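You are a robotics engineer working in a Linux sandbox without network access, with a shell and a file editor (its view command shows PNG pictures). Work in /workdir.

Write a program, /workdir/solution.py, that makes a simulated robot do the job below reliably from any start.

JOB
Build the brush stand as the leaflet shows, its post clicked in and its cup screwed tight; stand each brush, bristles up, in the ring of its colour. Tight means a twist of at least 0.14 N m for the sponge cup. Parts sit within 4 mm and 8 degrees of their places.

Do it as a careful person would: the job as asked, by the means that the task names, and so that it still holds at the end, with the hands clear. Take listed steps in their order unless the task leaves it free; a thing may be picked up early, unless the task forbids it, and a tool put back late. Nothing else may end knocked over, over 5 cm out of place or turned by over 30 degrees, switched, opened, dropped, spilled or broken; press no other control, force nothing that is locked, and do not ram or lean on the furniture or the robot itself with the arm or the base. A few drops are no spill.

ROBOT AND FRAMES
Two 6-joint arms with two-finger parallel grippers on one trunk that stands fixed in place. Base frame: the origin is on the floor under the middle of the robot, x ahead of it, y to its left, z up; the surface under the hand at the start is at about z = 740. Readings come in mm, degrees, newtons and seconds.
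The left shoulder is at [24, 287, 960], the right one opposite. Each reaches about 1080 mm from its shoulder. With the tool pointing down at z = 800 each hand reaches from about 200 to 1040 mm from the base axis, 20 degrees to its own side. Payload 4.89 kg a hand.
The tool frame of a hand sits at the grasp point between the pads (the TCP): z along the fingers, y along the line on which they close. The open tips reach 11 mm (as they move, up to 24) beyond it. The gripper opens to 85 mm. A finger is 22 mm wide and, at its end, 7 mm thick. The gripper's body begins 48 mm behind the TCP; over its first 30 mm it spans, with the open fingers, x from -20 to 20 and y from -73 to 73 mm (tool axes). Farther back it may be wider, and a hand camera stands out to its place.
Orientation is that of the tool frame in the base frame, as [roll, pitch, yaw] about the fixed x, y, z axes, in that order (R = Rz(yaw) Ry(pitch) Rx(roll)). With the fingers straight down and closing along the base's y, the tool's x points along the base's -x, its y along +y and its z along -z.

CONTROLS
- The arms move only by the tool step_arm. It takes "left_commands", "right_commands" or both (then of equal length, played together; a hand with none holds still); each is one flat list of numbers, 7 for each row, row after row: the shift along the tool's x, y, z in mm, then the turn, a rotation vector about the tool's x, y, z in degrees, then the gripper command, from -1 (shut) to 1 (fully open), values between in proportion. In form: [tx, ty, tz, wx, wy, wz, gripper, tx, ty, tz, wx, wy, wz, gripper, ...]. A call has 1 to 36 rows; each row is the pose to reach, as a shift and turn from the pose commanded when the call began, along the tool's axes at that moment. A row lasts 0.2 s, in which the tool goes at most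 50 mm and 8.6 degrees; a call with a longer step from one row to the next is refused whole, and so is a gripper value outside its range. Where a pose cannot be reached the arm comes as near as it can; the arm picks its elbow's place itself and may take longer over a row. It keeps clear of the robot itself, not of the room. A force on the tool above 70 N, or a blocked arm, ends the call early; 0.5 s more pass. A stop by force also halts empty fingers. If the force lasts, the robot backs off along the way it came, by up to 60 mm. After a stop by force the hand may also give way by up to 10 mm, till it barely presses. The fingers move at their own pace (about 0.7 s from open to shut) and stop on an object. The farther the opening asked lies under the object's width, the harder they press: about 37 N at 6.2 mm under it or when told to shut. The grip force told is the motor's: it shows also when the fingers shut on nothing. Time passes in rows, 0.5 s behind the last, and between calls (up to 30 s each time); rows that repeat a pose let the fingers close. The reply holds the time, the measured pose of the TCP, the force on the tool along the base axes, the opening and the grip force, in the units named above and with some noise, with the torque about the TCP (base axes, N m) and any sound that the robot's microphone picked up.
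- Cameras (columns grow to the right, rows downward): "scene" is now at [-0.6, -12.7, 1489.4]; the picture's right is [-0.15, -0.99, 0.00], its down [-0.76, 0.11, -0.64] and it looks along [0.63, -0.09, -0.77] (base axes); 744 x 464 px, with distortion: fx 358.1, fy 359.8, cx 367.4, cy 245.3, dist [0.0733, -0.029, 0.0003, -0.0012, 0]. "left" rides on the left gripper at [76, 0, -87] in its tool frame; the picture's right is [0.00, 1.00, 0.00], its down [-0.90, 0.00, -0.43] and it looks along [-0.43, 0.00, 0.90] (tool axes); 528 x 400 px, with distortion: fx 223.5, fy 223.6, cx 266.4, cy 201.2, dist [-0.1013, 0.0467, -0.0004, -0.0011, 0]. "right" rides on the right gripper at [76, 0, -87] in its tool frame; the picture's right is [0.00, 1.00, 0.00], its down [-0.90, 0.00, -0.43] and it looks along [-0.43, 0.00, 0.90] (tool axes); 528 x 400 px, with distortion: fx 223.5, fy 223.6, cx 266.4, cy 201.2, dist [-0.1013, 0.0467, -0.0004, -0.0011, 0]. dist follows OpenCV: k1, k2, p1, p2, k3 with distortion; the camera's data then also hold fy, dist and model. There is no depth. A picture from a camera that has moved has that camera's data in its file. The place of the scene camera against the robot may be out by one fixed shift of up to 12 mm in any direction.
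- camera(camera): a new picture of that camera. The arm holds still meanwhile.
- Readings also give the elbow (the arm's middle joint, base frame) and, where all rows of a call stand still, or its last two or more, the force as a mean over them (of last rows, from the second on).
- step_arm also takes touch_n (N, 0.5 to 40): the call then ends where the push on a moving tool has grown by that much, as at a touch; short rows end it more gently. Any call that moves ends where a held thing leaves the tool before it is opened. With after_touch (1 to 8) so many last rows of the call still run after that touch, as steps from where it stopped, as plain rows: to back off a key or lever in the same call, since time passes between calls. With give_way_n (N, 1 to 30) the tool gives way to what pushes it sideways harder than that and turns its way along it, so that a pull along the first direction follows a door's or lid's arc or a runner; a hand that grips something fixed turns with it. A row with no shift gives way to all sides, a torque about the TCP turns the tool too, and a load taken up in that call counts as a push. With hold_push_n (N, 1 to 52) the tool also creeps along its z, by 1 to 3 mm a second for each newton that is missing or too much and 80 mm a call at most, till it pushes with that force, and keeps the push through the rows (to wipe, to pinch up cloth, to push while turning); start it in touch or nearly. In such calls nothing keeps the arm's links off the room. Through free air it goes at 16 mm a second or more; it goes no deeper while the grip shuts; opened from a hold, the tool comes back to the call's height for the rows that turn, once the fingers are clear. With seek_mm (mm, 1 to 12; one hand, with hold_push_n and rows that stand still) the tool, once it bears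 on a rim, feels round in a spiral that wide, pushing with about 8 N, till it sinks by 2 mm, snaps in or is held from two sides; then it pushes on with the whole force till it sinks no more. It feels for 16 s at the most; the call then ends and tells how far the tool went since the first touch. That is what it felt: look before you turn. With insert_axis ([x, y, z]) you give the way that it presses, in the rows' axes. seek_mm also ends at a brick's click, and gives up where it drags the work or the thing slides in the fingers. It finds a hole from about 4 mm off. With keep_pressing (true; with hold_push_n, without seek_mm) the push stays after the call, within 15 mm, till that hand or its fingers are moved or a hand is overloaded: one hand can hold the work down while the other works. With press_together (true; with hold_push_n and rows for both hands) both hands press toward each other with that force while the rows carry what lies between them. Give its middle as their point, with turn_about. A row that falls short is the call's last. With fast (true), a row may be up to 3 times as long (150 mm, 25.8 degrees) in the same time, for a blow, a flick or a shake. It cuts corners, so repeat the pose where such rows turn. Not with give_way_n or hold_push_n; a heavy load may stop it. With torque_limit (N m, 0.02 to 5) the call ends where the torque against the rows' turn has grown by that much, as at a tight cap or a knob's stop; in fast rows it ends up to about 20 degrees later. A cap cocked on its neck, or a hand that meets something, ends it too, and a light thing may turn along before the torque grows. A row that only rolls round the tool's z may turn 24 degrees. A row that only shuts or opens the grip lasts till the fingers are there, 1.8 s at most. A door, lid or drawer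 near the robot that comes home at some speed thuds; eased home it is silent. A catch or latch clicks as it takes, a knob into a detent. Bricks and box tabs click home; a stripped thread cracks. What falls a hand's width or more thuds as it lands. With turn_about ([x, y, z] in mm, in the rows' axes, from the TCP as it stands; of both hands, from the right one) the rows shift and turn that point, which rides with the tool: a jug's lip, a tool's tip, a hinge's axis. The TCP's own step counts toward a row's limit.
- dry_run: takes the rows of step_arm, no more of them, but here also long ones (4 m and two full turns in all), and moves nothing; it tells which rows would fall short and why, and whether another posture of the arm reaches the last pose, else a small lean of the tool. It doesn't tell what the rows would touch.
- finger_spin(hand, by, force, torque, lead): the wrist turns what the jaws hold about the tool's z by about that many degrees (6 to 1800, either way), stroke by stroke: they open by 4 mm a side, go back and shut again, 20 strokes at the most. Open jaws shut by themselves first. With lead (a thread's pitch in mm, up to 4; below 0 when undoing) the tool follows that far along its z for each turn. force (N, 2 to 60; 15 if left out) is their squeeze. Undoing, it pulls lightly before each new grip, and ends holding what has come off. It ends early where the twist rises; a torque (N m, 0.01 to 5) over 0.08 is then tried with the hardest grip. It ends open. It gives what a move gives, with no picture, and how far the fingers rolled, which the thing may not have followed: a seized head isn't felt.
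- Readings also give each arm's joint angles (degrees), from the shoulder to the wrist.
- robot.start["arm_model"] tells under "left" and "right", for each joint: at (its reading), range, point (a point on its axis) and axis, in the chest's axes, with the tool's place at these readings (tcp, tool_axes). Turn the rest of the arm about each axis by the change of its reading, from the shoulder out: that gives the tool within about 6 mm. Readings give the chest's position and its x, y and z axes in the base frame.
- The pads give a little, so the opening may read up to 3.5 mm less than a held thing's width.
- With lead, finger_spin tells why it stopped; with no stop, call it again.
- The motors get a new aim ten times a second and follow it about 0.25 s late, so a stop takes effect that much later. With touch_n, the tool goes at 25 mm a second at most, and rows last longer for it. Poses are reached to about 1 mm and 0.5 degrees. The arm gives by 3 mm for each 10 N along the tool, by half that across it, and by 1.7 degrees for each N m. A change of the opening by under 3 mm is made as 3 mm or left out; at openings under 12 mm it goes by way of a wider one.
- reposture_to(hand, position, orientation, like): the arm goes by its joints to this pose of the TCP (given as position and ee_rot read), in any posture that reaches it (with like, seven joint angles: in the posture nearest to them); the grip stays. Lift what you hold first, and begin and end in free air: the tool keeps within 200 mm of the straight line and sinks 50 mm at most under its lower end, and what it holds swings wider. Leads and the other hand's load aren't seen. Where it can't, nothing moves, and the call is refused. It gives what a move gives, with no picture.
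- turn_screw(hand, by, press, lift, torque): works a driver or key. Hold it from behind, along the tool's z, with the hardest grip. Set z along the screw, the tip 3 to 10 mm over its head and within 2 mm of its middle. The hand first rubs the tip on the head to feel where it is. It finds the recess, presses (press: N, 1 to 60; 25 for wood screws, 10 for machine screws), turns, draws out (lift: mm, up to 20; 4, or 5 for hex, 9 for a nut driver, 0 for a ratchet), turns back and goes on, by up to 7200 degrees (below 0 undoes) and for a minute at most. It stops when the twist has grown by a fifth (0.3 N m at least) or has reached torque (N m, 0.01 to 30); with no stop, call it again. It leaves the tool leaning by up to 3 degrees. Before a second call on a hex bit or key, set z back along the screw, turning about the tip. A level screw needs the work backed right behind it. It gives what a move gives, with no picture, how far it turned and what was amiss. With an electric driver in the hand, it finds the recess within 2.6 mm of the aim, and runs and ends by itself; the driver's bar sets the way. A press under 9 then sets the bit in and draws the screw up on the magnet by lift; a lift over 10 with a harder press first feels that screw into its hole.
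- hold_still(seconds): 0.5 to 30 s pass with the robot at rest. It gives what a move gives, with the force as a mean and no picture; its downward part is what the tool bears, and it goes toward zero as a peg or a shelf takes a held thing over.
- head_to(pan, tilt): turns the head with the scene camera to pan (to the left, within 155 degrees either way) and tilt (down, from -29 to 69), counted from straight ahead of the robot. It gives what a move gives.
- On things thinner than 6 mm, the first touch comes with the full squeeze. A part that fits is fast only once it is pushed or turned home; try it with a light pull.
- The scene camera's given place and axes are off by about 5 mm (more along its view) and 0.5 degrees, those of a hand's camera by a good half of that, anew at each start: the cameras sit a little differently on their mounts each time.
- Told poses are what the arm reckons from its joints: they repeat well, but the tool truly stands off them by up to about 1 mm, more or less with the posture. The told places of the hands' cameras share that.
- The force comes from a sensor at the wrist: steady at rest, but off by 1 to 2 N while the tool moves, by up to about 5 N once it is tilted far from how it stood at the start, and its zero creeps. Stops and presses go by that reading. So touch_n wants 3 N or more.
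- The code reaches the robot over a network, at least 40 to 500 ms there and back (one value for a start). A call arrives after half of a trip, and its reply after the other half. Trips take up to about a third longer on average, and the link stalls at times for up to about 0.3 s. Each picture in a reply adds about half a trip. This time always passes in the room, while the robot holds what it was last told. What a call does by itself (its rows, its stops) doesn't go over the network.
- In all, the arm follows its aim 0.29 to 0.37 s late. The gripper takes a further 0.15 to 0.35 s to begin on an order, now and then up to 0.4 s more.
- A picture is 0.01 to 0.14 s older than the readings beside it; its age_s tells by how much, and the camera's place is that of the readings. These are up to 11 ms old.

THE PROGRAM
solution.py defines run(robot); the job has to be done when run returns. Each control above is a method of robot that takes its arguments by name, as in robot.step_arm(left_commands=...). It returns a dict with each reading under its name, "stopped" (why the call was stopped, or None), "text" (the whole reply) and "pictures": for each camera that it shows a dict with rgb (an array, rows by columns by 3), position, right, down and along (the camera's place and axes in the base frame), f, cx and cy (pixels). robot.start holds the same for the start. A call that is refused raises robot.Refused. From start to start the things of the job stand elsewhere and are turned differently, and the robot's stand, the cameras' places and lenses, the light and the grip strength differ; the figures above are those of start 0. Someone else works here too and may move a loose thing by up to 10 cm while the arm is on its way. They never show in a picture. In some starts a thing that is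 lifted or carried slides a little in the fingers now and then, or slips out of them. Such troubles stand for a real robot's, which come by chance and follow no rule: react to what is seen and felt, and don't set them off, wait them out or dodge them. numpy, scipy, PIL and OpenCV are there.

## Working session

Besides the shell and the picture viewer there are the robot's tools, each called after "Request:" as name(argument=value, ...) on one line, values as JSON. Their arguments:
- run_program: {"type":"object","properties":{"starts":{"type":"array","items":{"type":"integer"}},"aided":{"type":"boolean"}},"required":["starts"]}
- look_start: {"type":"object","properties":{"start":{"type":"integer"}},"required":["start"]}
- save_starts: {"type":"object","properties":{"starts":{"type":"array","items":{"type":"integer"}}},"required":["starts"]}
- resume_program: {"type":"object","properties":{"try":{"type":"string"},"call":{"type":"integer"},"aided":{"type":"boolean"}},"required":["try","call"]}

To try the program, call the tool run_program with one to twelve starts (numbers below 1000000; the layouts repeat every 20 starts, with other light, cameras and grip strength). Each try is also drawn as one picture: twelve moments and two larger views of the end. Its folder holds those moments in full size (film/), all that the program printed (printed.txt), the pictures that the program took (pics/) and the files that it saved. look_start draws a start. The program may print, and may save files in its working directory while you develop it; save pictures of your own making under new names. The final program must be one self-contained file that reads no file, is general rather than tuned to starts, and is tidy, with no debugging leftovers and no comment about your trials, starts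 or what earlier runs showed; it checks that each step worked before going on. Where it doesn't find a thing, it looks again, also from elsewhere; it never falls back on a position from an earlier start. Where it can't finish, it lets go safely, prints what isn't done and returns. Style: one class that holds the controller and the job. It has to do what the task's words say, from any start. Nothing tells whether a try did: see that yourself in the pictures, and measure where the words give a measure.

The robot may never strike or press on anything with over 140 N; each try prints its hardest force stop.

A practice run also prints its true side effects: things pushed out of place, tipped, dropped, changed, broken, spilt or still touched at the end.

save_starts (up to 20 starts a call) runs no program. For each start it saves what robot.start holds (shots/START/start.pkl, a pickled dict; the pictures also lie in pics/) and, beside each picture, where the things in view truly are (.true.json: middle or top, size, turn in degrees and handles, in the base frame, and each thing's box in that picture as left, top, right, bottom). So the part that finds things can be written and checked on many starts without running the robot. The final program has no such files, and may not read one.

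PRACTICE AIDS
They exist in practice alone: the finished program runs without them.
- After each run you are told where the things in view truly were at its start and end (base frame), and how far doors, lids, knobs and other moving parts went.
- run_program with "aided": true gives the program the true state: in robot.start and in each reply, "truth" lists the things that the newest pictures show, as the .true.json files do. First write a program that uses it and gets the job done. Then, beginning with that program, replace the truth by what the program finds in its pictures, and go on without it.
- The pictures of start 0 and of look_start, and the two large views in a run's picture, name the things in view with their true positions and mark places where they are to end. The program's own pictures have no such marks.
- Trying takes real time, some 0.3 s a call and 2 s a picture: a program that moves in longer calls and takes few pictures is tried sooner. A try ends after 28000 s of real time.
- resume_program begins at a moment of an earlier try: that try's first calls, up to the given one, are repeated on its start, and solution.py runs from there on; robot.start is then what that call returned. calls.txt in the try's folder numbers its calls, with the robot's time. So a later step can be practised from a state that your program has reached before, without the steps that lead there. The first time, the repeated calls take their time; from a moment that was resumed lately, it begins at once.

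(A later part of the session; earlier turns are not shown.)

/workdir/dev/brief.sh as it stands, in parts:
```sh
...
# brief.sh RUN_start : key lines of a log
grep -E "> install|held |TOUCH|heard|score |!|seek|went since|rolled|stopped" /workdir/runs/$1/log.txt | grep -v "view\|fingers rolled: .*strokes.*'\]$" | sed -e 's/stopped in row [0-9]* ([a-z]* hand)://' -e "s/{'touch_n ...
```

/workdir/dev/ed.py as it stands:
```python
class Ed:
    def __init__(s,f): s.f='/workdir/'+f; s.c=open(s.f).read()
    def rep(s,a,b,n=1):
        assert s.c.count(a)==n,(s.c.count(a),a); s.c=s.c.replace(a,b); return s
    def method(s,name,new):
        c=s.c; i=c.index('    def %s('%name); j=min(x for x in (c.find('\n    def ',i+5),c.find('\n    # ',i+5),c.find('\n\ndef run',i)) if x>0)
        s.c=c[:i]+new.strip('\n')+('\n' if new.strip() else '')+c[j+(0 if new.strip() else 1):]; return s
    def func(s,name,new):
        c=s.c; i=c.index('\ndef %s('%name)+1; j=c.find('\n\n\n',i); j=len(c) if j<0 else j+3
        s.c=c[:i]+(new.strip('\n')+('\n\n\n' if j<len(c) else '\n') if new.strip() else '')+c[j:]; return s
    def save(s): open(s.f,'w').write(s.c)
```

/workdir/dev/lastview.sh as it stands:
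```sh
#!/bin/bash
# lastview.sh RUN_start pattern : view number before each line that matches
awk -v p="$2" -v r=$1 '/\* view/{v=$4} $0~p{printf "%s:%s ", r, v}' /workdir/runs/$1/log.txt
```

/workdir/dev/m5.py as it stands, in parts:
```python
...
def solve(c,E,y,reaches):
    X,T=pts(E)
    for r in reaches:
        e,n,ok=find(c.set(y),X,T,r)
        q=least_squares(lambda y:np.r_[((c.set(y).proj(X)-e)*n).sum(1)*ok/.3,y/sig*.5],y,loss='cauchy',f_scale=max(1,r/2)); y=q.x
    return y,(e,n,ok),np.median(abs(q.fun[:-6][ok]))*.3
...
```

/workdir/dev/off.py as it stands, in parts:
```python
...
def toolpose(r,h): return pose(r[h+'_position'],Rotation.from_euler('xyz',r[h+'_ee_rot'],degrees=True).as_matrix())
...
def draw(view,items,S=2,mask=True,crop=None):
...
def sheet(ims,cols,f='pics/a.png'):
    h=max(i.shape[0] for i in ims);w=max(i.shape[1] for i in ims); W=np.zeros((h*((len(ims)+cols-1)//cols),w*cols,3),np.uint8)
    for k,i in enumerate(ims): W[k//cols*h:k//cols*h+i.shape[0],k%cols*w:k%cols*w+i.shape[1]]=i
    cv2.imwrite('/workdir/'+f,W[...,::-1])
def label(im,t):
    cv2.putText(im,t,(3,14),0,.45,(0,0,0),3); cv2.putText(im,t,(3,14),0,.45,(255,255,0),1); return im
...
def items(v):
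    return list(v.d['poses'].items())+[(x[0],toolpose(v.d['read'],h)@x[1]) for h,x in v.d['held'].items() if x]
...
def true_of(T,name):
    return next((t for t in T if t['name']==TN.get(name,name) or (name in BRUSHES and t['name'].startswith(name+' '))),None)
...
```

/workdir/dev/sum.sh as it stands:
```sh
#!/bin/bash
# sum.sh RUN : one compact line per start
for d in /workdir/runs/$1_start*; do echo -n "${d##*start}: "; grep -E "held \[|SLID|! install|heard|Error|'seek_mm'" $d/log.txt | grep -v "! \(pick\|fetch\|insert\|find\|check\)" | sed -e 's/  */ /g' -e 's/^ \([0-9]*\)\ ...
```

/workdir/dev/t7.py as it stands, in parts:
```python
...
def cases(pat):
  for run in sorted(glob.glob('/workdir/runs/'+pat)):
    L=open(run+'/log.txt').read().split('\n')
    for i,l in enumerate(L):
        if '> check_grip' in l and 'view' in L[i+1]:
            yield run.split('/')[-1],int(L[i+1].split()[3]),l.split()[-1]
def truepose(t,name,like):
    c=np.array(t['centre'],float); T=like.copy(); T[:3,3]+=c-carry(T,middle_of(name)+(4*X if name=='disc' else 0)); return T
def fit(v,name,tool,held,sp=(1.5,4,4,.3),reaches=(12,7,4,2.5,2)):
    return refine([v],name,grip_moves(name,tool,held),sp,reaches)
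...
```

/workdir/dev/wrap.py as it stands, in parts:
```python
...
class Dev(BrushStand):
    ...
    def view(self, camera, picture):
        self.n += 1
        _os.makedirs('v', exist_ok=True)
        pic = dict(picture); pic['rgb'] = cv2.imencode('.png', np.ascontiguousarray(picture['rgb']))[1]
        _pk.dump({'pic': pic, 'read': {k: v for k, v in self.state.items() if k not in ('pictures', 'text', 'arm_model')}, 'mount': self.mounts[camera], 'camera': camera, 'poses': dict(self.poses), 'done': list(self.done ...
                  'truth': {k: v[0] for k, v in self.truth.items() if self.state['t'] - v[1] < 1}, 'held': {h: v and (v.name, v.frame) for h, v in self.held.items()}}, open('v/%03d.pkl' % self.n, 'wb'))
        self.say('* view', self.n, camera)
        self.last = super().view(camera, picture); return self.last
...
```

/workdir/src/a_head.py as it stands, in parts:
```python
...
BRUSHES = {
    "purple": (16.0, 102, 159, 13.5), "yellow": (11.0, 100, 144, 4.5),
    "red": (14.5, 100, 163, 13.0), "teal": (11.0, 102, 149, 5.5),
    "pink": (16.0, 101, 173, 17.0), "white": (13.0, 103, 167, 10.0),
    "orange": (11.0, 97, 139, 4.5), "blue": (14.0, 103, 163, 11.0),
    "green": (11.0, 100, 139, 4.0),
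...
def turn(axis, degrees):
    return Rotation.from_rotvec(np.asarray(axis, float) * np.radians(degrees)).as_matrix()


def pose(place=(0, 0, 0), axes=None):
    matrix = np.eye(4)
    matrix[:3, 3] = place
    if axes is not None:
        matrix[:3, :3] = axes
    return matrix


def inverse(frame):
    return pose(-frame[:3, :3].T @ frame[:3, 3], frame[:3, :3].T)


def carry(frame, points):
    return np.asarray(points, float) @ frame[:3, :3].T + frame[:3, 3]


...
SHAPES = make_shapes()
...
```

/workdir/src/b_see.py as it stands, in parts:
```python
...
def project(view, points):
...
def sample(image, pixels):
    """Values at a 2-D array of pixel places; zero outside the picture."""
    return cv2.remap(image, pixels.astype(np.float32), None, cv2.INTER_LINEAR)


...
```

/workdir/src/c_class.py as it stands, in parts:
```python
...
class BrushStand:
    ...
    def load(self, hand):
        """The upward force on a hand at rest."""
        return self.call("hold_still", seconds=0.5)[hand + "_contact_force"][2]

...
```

View /workdir/pics/a.png

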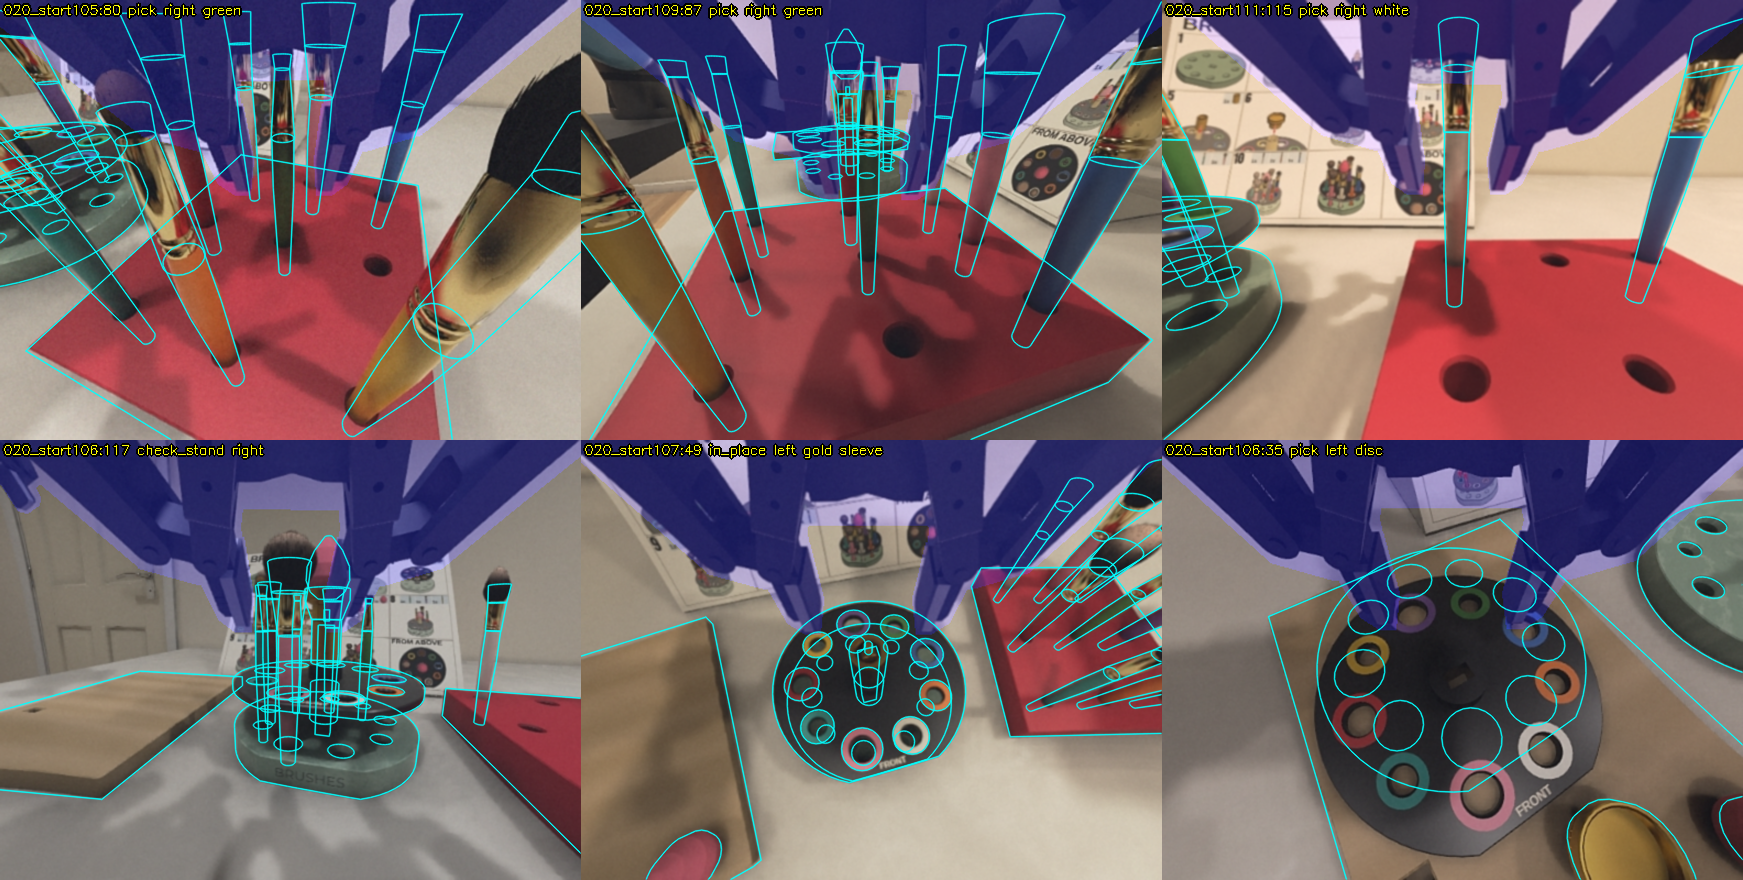

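```bash
cd /workdir && f(){ sed -e 's/  */ /g' -e 's/stopped in row [0-9]* ([a-z]* hand)://' -e "s/{'touch_n': \([0-9]*\)}/t\1/" | cut -c1-${1:-135}; }; echo 109 cup; awk '/> pick left cup/{f=1} /> screw/{exit} f' runs/020_start109/log.txt | grep -E "step|held" | tail -n +6 | f; echo 117 cup; grep -B5 -A3 "! pick\|! insert" runs/020_start117/log.txt | grep -E "step|!" | f 150; grep "< find .*cup" runs/020_start117/log.txt | f;  echo 117 blue; awk '/> pick right blue/{f=1} f' runs/020_start117/log.txt | grep -E "step|held" | tail -n +5 | head -12 | f; echo 110; grep -B4 "seek_mm" runs/020_start110/log.txt | f
```

```text
109 cup
 337.2 . step l [454.9 185.8 804.7] [14.8 0.1 0.2] F [ 0.6 0.7 -0.6] g 40.0 34.3 t5 
 339.0 . step l [454.5 186. 924.9] [14.8 0.1 0.2] F [-0.4 0.5 -0.7] g 40.0 34.4 
 341.6 . step l [523.4 -49.6 925.5] [-30.1 -0. -0.2] F [0.9 1.6 0.5] g 40.3 34.7 
 341.6 held [ 0.3 0. 33. ] [ -0.1 -0. -57.3] cup [523.1 -49.5 906. ] yaw -44.9 tilt 0.2 | err [ 1.1 -0.5 5. ] yaw -43.0 tilt 2
 344.2 . step l [524.1 -49.3 913.8] [-30.1 -0. -0.2] F [0.4 0.3 0.6] g 40.3 34.6 
 345.7 . step l [523.3 -48.1 911.4] [-30.1 -0. -0.2] F [0.1 0.8 1.3] g 40.3 35.1 
 347.1 . step l [524.1 -48.3 909.3] [-30.1 -0. -0.2] F [0.2 0.6 1. ] g 40.3 35.0 
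 348.7 . step l [523.2 -49.2 902.5] [-30.1 -0.1 -0.3] F [-0.9 0.5 -1.4] g 40.3 34.3 t4  TOUCH 
 350.1 . step l [523.4 -49.1 903.5] [-30.1 -0.1 -0.2] F [-0.4 0.9 0.6] g 40.3 34.7 t6  TOUCH 
 351.6 . step l [523.4 -49. 903.4] [-30.1 -0.2 -0.5] F [-0.6 0.9 -0.1] g 40.3 34.9 t6  TOUCH 
 359.6 . step l [522.3 -50.2 900.3] [-29.4 -0.2 0.3] F [0.6 1.1 1. ] g 40.3 35.0 {'hold_push_n': 8, 'seek_mm': 4}  it sank and bears ag
 359.6 ["left joints allow a turn about the tool's z of: [180.0, -170.0]", 'the left tool went since the first touch: [-1.3, -0.8, -2.9
 362.1 . step l [522.2 -50.1 900.3] [-29.5 -0.2 0.2] F [0.4 0.7 1. ] g 40.3 35.0 t4  TOUCH 
117 cup
 280.2 . step l [340.8 387.5 805. ] [15.2 -0. 0.3] F [ 0.3 0.6 -0.6] g 40.8 25.7 t5 
 281.7 . step l [341.2 386.7 926.6] [15.1 0.2 0.3] F [ 0.1 0.3 -0.7] g 0.0 13.9  the held thing left the tool; the commanded pose is now the measured 
 281.7 ! insert RuntimeError('the cup left the fingers')
 281.7 ! install RuntimeError('the cup left the fingers')
 283.4 . step l [341. 386.7 986.6] [15.1 0.1 0.3] F [-0.1 0.4 -0.1] g 0.0 13.8 
 306.3 < find cpu 0.8 cup [338.8 380.8 769.5] yaw -0.0 tilt 0.0 | err [-0.2 -1.2 0.5] yaw 201.0 tilt 0
117 blue
 924.1 . step r [ 546.3 -229.5 841.7] [ 0.3 44.7 -0.2] F [-0.5 0.8 1.4] g 14.4 25.2 
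 926.1 . step r [ 545.8 -230. 857.5] [ 0.3 44.7 -0.2] F [-0.6 0.6 1.3] g 14.4 26.0 t5 
 927.8 . step r [ 545.4 -230. 924.4] [ 0.2 44.7 -0.2] F [-0.1 0.2 0.6] g 14.4 25.5 
 931.4 . step r [484. -30. 925.6] [86.9 45.5 -0.1] F [-1.4 0.1 -1.3] g 13.9 25.4 
 932.6 . step r [482.2 -21.4 924.8] [90.8 45. -0.2] F [-1.6 0. -1.3] g 13.9 25.7 
 932.6 held [59.7 -0. 75.5] [-40.7 0. -40.4] blue [482.1 -10. 910.8] yaw 90.5 tilt 0.2 | err [ 0.1 1. -4.2] yaw 91.0 tilt 0
 935.3 . step r [481.8 -20.2 903.7] [90.2 44.9 -0.1] F [-1.9 0.9 -1.4] g 13.9 25.5 
 936.8 . step r [481.8 -19.1 901.6] [90.2 44.9 -0.1] F [-1.5 -0.1 -1.5] g 13.9 25.7 
 938.2 . step r [480.9 -20.1 899.8] [90.2 44.9 -0.1] F [-1.3 0.5 -1.3] g 13.9 25.7 
 942.0 . step r [481. -19.9 886.6] [90.2 44.9 -0.1] F [-1.6 0.5 -1. ] g 13.9 25.9 t3 
 945.3 . step r [480.9 -19.5 837.9] [90.3 45. -0.2] F [-1.1 1. -0.2] g 13.9 25.4 t4  TOUCH 
 947.2 . step r [480.9 -19.5 837.9] [90.3 45. -0.2] F [-1.3 0.7 -1.3] g 25.9 0.0 
110
 245.5 . step l [ 519.3 -100.8 913.8] [-30.3 -0.1 0. ] F [-0.6 0.1 -0.1] g 26.9 40.0 
 247.8 . step l [ 519.9 -100.2 888. ] [-30.3 -0.1 0. ] F [-0.2 -0.1 -1.7] g 26.9 39.9 t4  TOUCH 
 249.3 . step l [ 519.8 -100.4 888.1] [-30.2 0.2 0.3] F [ 1. 0.6 -1.5] g 26.9 39.6 t6  TOUCH 
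 250.9 . step l [ 519.8 -100.2 887.3] [-30.3 0.2 0.3] F [ 0.6 0.5 -1.1] g 26.9 40.1 t6  TOUCH 
 262.9 . step l [519.4 -99.1 856.1] [-30.3 0.8 -0.3] F [ 0.1 -0.7 0. ] g 26.9 40.1 {'hold_push_n': 8, 'seek_mm': 4}  it sank and bears 
```

```bash
cd /workdir
cat > dev/t9.py <<'E'
# strips of held things at hover: t9.py glob names
exec(open('/workdir/dev/t7.py').read().split("if __name__")[0])
ims=[]
for run,n,h in cases(sys.argv[1]):
    v=load(run,n); name,H=v.d['held'][h]
    if (name in BRUSHES)!=(sys.argv[2]=='b'): continue
    tool=toolpose(v.d['read'],h)
    im=draw(v,[],S=2,mask=False); x=int(im.shape[1]-(v.centre[0]+.5)*2)
    for z in (0,BRUSHES[name][1] if name in BRUSHES else SHAPES[name].length):
        p=project(v,carry(tool@H,[(0,0,z)]))[0]; y=int(im.shape[0]-(p[1]+.5)*2); cv2.line(im,(x-50,y),(x-40,y),(0,255,255),1)
    w=50 if name in BRUSHES else 80
    ims.append(label(im[:700,x-w:x+w].copy(),run[-3:]+' '+name[:4]))
sheet(ims[-36:],18)
E
python3 dev/t9.py '020_start1[01][1367]' b
```

```text
(no output)
```

View /workdir/pics/a.png

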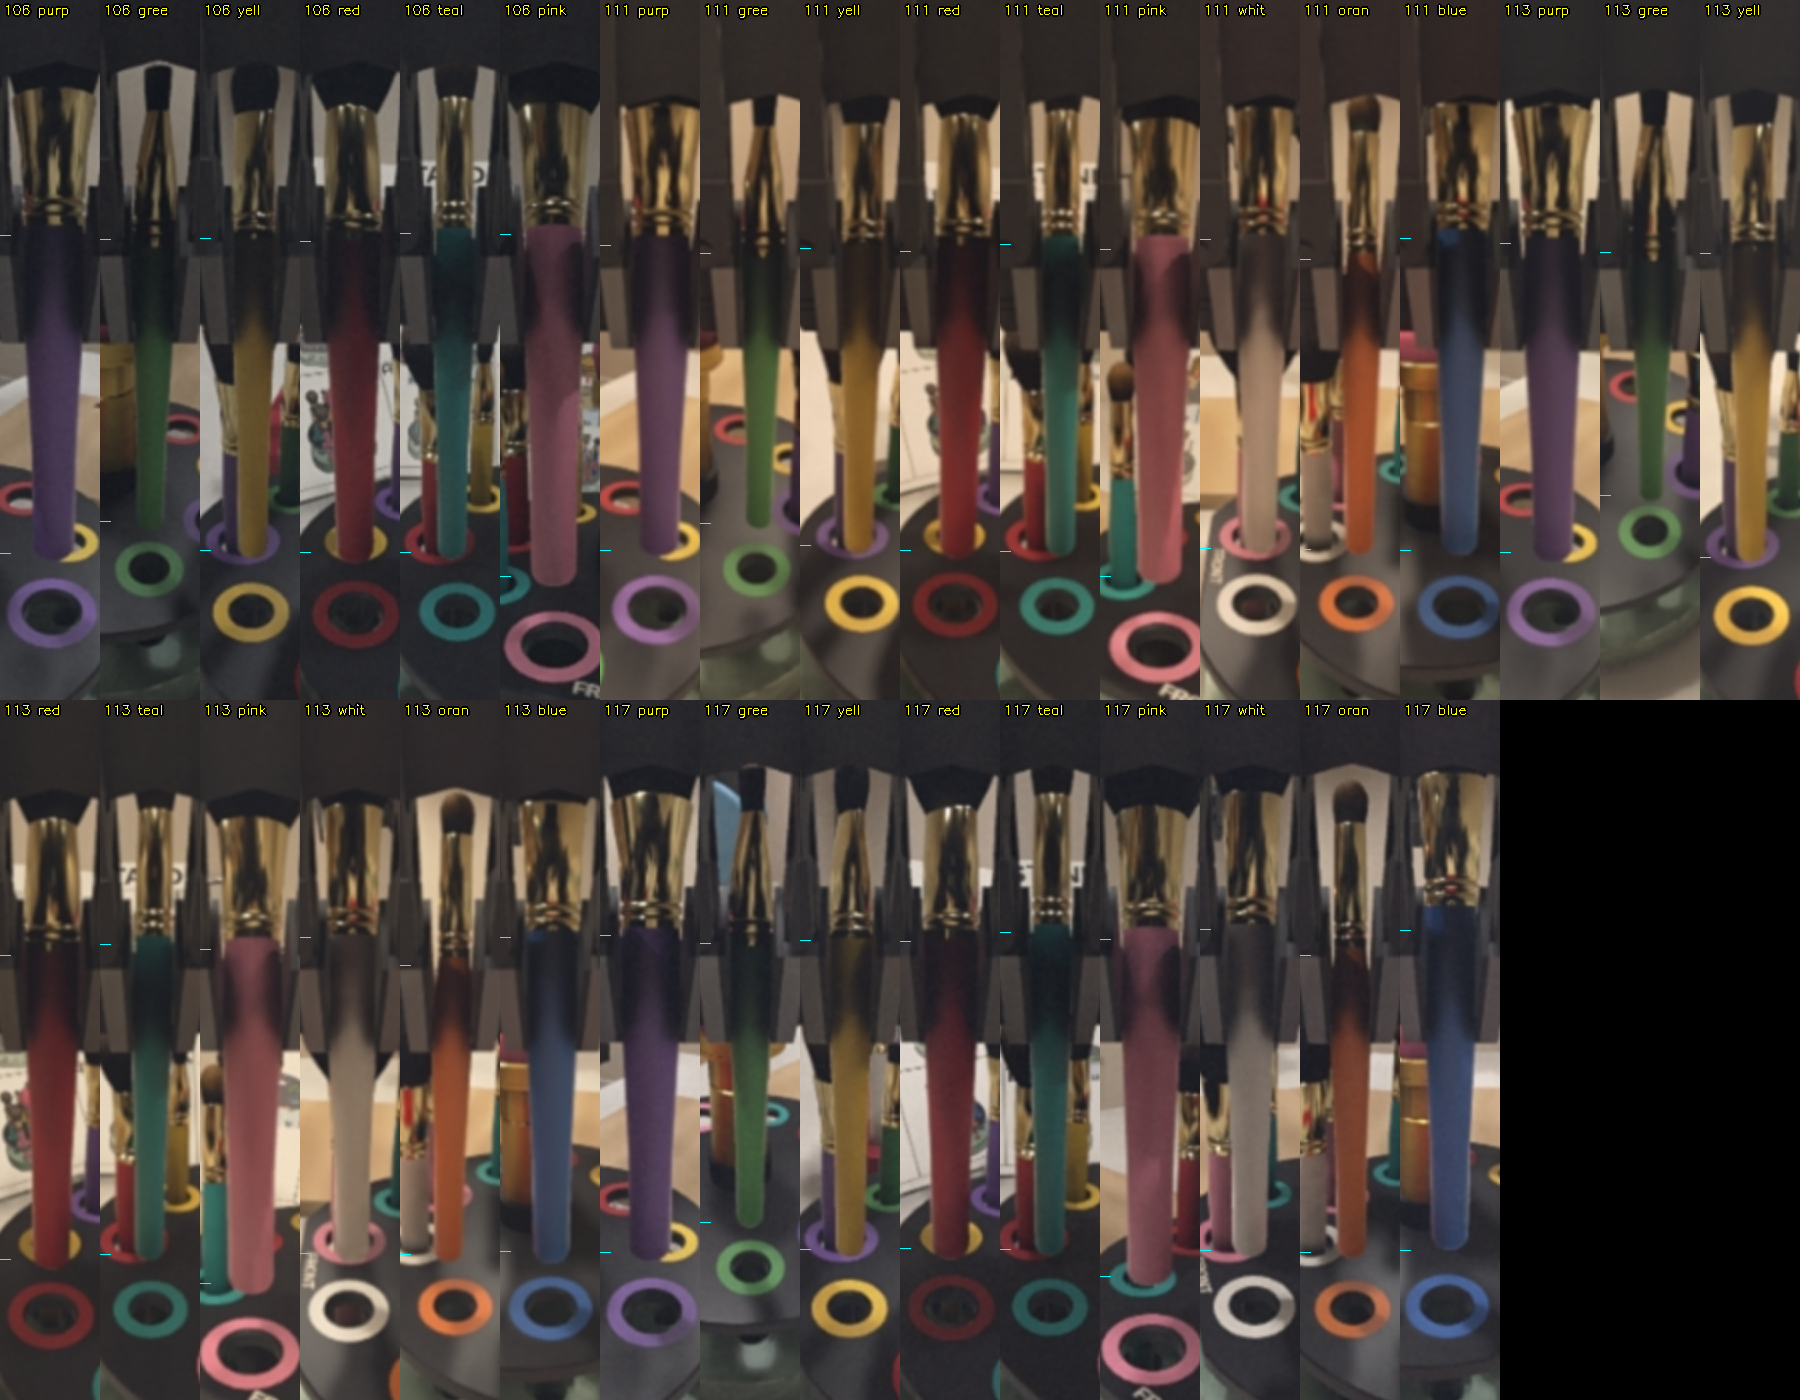

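```bash
cd /workdir && cat > dev/t10.py <<'E'
exec(open('/workdir/dev/t7.py').read().split("if __name__")[0])
from collections import defaultdict
R=defaultdict(list)
for run,n,h in cases(sys.argv[1]):
    v=load(run,n); name,H=v.d['held'][h]; tool=toolpose(v.d['read'],h); t=true_of(list(v.d['truth'].values()),name)
    if name in BRUSHES or t is None: continue
    F=fit(v,name,tool,H); T0=tool@H; ax=np.cross(tool[:3,1],Z)
    T=truepose(t,name,T0)
    R[name].append('%4.1f,%4.1f(%4.1f,%4.1f)'%((F-T0)[:3,3]@ax,(F-T0)[2,3],(T-T0)[:3,3]@ax,(T-T0)[2,3]))
for k,x in R.items(): print(k,' '.join(x))
E
python3 dev/t10.py '0[12][70]_start*'; python3 dev/t9.py '020_start1[01][0379]' p; python3 - <<'E'
import cv2
im=cv2.imread('/workdir/pics/a.png'); h=im.shape[0]//2
import numpy as np
rows=[im[:h][130:620],im[h:][130:620]]
cv2.imwrite('/workdir/pics/a.png',cv2.resize(np.vstack(rows),None,fx=.65,fy=.65,interpolation=cv2.INTER_AREA))
E
```

```text
post -8.5,-6.1(-1.5,-0.3)  1.9,-4.6( 0.8, 0.7) -8.9,-6.3(-0.4,-0.3)  0.2, 1.9(-0.3,-0.3) -10.7,-0.8(-2.1, 0.4) -1.6,-0.4(-0.4, 0.4) -8.7,-6.0( 1.3, 0.1) -1.5, 1.0(-1.5, 0.5) -11.8, 1.2(-0.0, 0.4)  0.4, 0.4(-0.3, 0.5)  0.8,-0.4(-0.6, 0.6) -8.6,-4.2( 1.1, 1.0)
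black sleeve  0.2,-0.5(-0.9,-0.2)  0.2,-0.8( 1.0,-0.2) -0.3,-1.3(-0.8,-0.5)  1.4,-0.1( 0.6,-1.4)  0.2,-0.1(-1.2,-0.5) -0.1,-1.1(-0.9, 0.3)  0.1,-1.0( 0.2, 0.2) -0.3,-0.5( 0.1,-0.5) -0.2,-0.5(-0.2,-0.4) -0.1,-0.4( 1.0,-0.1)  2.4, 0.5( 0.4, 0.1)  1.0,-0.9( 0.2, 0.0)
disc  0.1, 0.4(-0.5,-0.5) -0.2,-0.0( 1.0,-0.7)  0.6,-0.1( 0.4,-0.3)  1.2, 1.2( 0.3,-0.0) -0.3, 0.0(-0.7,-0.6) -0.2,-0.0(-0.2, 0.2)  0.2,-0.1( 1.0, 0.1)  0.1, 0.4( 0.6,-0.3)  0.0, 0.2( 1.0,-0.1)  0.2,-0.4( 1.5, 0.1)  0.7,-0.6(-0.4,-0.2)  0.4,-1.0( 1.2,-0.7)
gold sleeve  0.4, 0.3(-1.2, 0.1)  0.5,-0.1( 1.2,-0.5)  0.7,-0.2( 0.9,-0.2) -0.2,-0.0(-1.3,-0.1)  0.5,-0.6(-0.7,-0.3)  0.6,-0.4( 0.0, 0.0)  0.7,-0.4( 1.3,-0.5) -0.9, 0.3(-0.5,-0.7)  0.4, 0.2( 0.4,-0.4)  0.1,-0.5( 1.1,-0.1)  0.7,-0.7(-0.6, 0.6)  0.8,-0.6( 0.6,-0.6)
cup  1.0,-0.5(-1.1,-0.6)  0.9,-0.7( 0.3, 0.2)  1.4,-1.7( 0.6,-0.0)  0.1, 0.3(-0.9,-0.3)  0.1,-0.2(-1.0, 0.1)  1.2,-0.7( 1.1,-0.2)  0.2,-5.9(-1.2,-5.0)  0.2,-0.1( 0.9,-0.6) -0.1,-0.2( 0.5, 0.5)  2.2,-1.8( 0.1, 0.0)  0.9,-0.2( 1.1, 0.1)
egg  0.1, 0.1(-0.5, 0.4) -0.7,-1.5( 1.0,-0.0)  0.0,-3.4(-0.4, 0.3) -0.4,-0.5(-0.7,-0.4) -0.5,-2.0(-1.6,-0.2) -0.2,-1.0(-0.3,-0.3) -0.9,-2.0( 0.1, 0.0)  0.4, 1.7( 0.4, 2.7) -0.3,-0.8( 1.1,-0.1) -0.2,-2.6(-1.1,-0.6)  0.1, 1.4( 0.9, 2.3)
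```

View /workdir/pics/a.png

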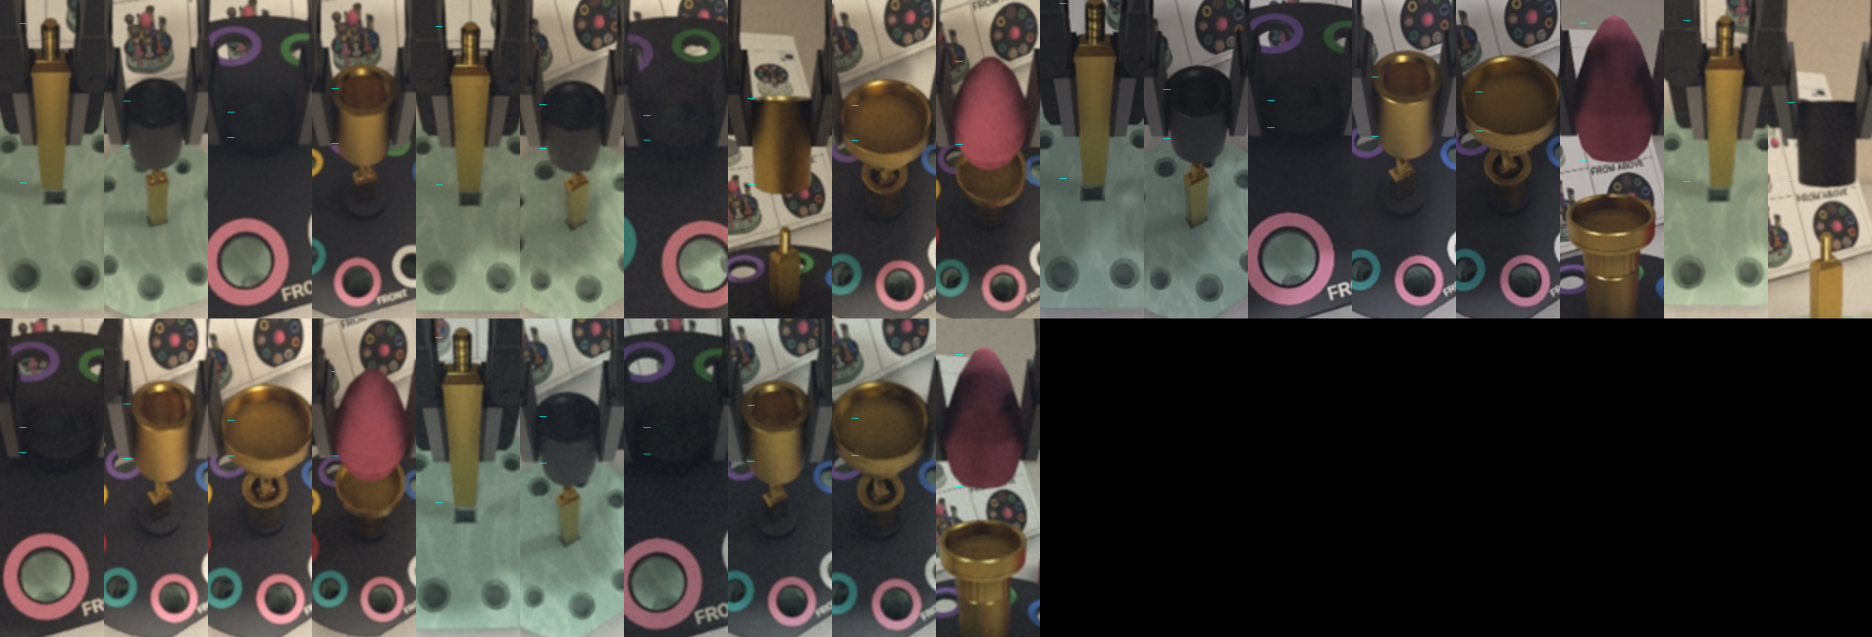

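```bash
cd /workdir && cat > /tmp/p3.py <<'E'
exec(open('/workdir/dev/ed.py').read())
b=Ed('src/b_see.py')
b.func('grip_moves','''
def grip_moves(name, tool, held):
    """place(along, pitch, across, spin): a held thing moved between the pads."""
    grip = tool @ held @ pose(SHAPES[name].grip * Z)
    hinge = held[1, :3]

    def place(values):
        along, pitch, across, spin = np.append(values, np.zeros(4 - len(values)))
        slid = pose(across * np.cross(hinge, Z) + along * Z, turn(hinge, pitch) @ turn(Z, spin))
        return grip @ slid @ pose(-SHAPES[name].grip * Z)
    return place


def near_side(view, frame, radius, heights):
    """A narrow band of points up the side of a long thing that faces the camera (own frame)."""
    towards = (inverse(frame) @ view.frame)[:3, 3] * (1, 1, 0)
    towards /= np.linalg.norm(towards)
    line = radius * towards + np.linspace(-2, 2, 9)[:, None] * np.cross(Z, towards)
    return line + np.asarray(heights, float)[:, None, None] * Z


def shades(view, frame, radius, heights):
    """The colours along such a band, as logarithms."""
    points = carry(frame, near_side(view, frame, radius, heights))
    return np.log(sample(view.rgb, project(view, points)).mean(1) + 12)


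def fit_long(view, name, place, before):
    """The pose of a held post or brush, from where its lower end is seen and from how far the
    marks above the fingers have shifted since `before`, a view and pose of it as it was taken."""
    frame, heights = place([0]), np.arange(-24, 24.1, 0.25)
    radius, middle = (4.5, 108) if name == "post" else (SHAPES[name].width / 2, 116)
    marks = [np.linalg.norm(np.gradient(shades(*seen, radius, middle + heights), axis=0), axis=1)
             for seen in ((view, frame), before)]
    now, then = (np.sqrt(one) - np.sqrt(one).mean() for one in marks)
    match = np.correlate(now, then, "same")
    rise = heights[np.where(abs(heights) < 12, match, -np.inf).argmax()]

    end = 4.5 if name == "post" else 0.6 * radius
    colours = shades(view, frame, end, heights)
    colours -= 0.6 * colours.mean(1, keepdims=True)
    strange = np.linalg.norm(colours - colours[-24:].mean(0), axis=1)
    steps = (strange[:-12] - strange[12:]) * np.exp(-8 * np.maximum.accumulate(strange[::-1])[::-1][12:])
    tip = heights[6:-6][steps.argmax()]

    def rows(at, lower, upper):
        points = np.vstack([near_side(view, frame, end, [lower])[:, 4],
                            near_side(view, frame, radius, [upper])[:, 4]])
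        return project(view, carry(at, points))[:, 1]

    start = rows(frame, 0, middle)
    slopes = np.column_stack([rows(place(step), 0, middle) - start for step in np.eye(2)])
    return place(np.linalg.solve(slopes, rows(frame, tip, middle + rise) - start))
''')
b.save()
E
python3 /tmp/p3.py; sed -i 's/sp=(1.5,4,4,.3)/sp=(4,4,1.5,.3)/' dev/t7.py; cat > dev/t11.py <<'E'
exec(open('/workdir/dev/t7.py').read().split("if __name__")[0])
from collections import defaultdict
def longcases(pat):
  for run in sorted(glob.glob('/workdir/runs/'+pat)):
    L=open(run+'/log.txt').read().split('\n'); last=ref=None
    for i,l in enumerate(L):
        if '* view' in l: last=int(l.split()[3])
        if '< pick' in l: ref=last
        if '> check_grip' in l and 'view' in L[i+1]: yield run.split('/')[-1],int(L[i+1].split()[3]),l.split()[-1],ref
R=defaultdict(list); rng=np.random.default_rng(0); E=[]
for run,n,h,ref in longcases(sys.argv[1]):
    d=pickle.load(open(f'/workdir/runs/{run}/v/%03d.pkl'%n,'rb')); name,H=d['held'][h]
    if name not in BRUSHES and name!='post': continue
    v=load(run,n); r=load(run,ref); tool=toolpose(v.d['read'],h); t=true_of(list(v.d['truth'].values()),name)
    if t is None: continue
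    before=(r,r.d['poses'][name]); T0=tool@H; ax=np.cross(tool[:3,1],Z); T=truepose(t,name,T0)
    F=fit_long(v,name,grip_moves(name,tool,H),before)
    R[name].append('%4.1f,%4.1f(%4.1f,%4.1f)'%((F-T0)[:3,3]@ax,(F-T0)[2,3],(T-T0)[:3,3]@ax,(T-T0)[2,3]))
    for k in range(3):
        H2=inverse(tool)@grip_moves(name,tool,H)(rng.uniform(-1,1,2)*(7,5)); G=fit_long(v,name,grip_moves(name,tool,H2),before)
        E.append(np.linalg.norm((G-F)[:3,3]))
        if E[-1]>2.5: R[name][-1]+='!%.0f'%E[-1]
for k,x in R.items(): print(k,' '.join(x))
print(np.percentile(E,(50,90,99)))
E
python3 dev/t11.py '0[12][70]_start*'
```

```text
post  1.0,-1.0(-1.5,-0.3)  1.3,-0.3( 0.8, 0.7)  1.7,-0.3(-0.4,-0.3)  1.4, 0.6(-0.3,-0.3)  1.2, 0.5(-2.1, 0.4)  1.1, 0.2(-0.4, 0.4)  1.4, 0.3( 1.3, 0.1)  0.9,-0.4(-1.5, 0.5)  0.7,-0.2(-0.0, 0.4)  1.6,-0.2(-0.3, 0.5)  1.1, 0.2(-0.6, 0.6)  2.2, 1.8( 1.1, 1.0)
purple -0.3,-0.0( 1.9, 0.5)  0.0,-0.2( 2.3, 0.6)!9 -0.9, 1.0(-1.1, 1.1) -7.4,-0.1( 1.8,-0.2)!8  1.5, 0.3( 2.0, 0.5) -1.2, 1.2( 0.5, 1.1) -1.2,-0.1( 0.9,-0.2)!8 -0.3,-0.0( 0.7,-0.4)  0.9, 0.8( 0.6, 0.4) -9.1, 0.0( 1.1, 0.4) -9.1, 0.1( 0.8, 0.6)!9
green  0.9, 0.3( 1.2, 0.9) -0.2, 0.2( 1.4, 0.6)  0.2,-0.2(-1.3, 0.8)  0.5,-0.2( 0.5, 0.3)  0.2,-0.5( 0.5, 0.5)  1.1,-0.1( 1.0,-0.1)  0.7, 0.1( 1.8, 0.4)  1.4, 0.4( 1.2, 0.2)
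yellow  1.2, 0.0( 1.1, 0.3)  1.2,-0.5(-0.4,-0.4)  2.5, 0.1( 2.8, 0.5)  0.6,-0.2( 0.8,-0.3)  1.3,-0.2( 0.2,-1.4)  2.7, 0.1( 0.5,-0.5)  1.6, 0.0( 1.2,-0.3)
red  0.0, 0.0( 1.1, 0.6)  2.1, 1.4( 0.8, 1.3)  0.0, 0.0( 2.2,-0.0) -0.3,-0.3(-0.1,-0.1)  1.2, 0.1(-0.4, 0.2)  0.0, 0.2(-1.5, 0.3) -0.9,-0.0( 1.3, 0.2)
teal  0.3,-0.2( 0.6,-0.2)  0.3, 0.0(-1.9,-0.0)  1.6, 0.3( 2.8,-0.0)  1.5,-0.2( 1.6,-0.1)  1.9, 0.3( 0.0, 0.2)  0.3, 0.3( 0.2, 0.4)  0.6, 0.0( 0.6, 0.1)
pink -0.9, 0.3( 1.3, 0.2)  0.9, 0.2( 0.0,-0.2) -0.4, 0.0( 0.3, 0.2)  0.9,-0.3( 0.8, 0.1)
white -0.9, 0.2( 1.0, 0.1) -2.1, 0.5( 0.8,-0.1)!3!3 -1.2, 0.7( 0.3, 0.5)
orange  2.5,-0.4( 0.8,-0.5)  0.9, 0.0( 0.2, 0.8)  1.9,-0.2(-0.1, 0.2)
blue  0.6, 0.8( 1.7,-0.2) -2.7, 0.2( 0.5, 0.1) -1.3, 4.3(-1.0, 4.2)
[0.32 1.2  8.04]
```

```bash
cd /workdir && cat > dev/t12.py <<'E'
exec(open('/workdir/dev/t11.py').read().split("R=defaultdict")[0])
ims=[]
for run,n,h,ref in longcases(sys.argv[1]):
    d=pickle.load(open(f'/workdir/runs/{run}/v/%03d.pkl'%n,'rb')); name,H=d['held'][h]
    if name not in sys.argv[2:]: continue
    v=load(run,n); tool=toolpose(v.d['read'],h); hs=np.arange(24,-24.1,-.25); r=.6*SHAPES[name].width/2
    pts=near_side(v,tool@H,r,hs); c=pts[:,4:5]; pts=c+(pts[:,5:6]-c)*np.arange(-24,25)[None,:,None]
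    im=np.clip(sample(v.rgb,project(v,carry(tool@H,pts)))*1.3,0,255).astype(np.uint8); im=cv2.resize(im,None,fx=1.6,fy=1.6)
    cv2.line(im,(0,154),(10,154),(0,255,255),1); ims.append(label(im,run[-3:]))
sheet(ims,22)
E
python3 dev/t12.py '0[12][70]_start*' purple white blue orange green red
```

```text
(no output)
```

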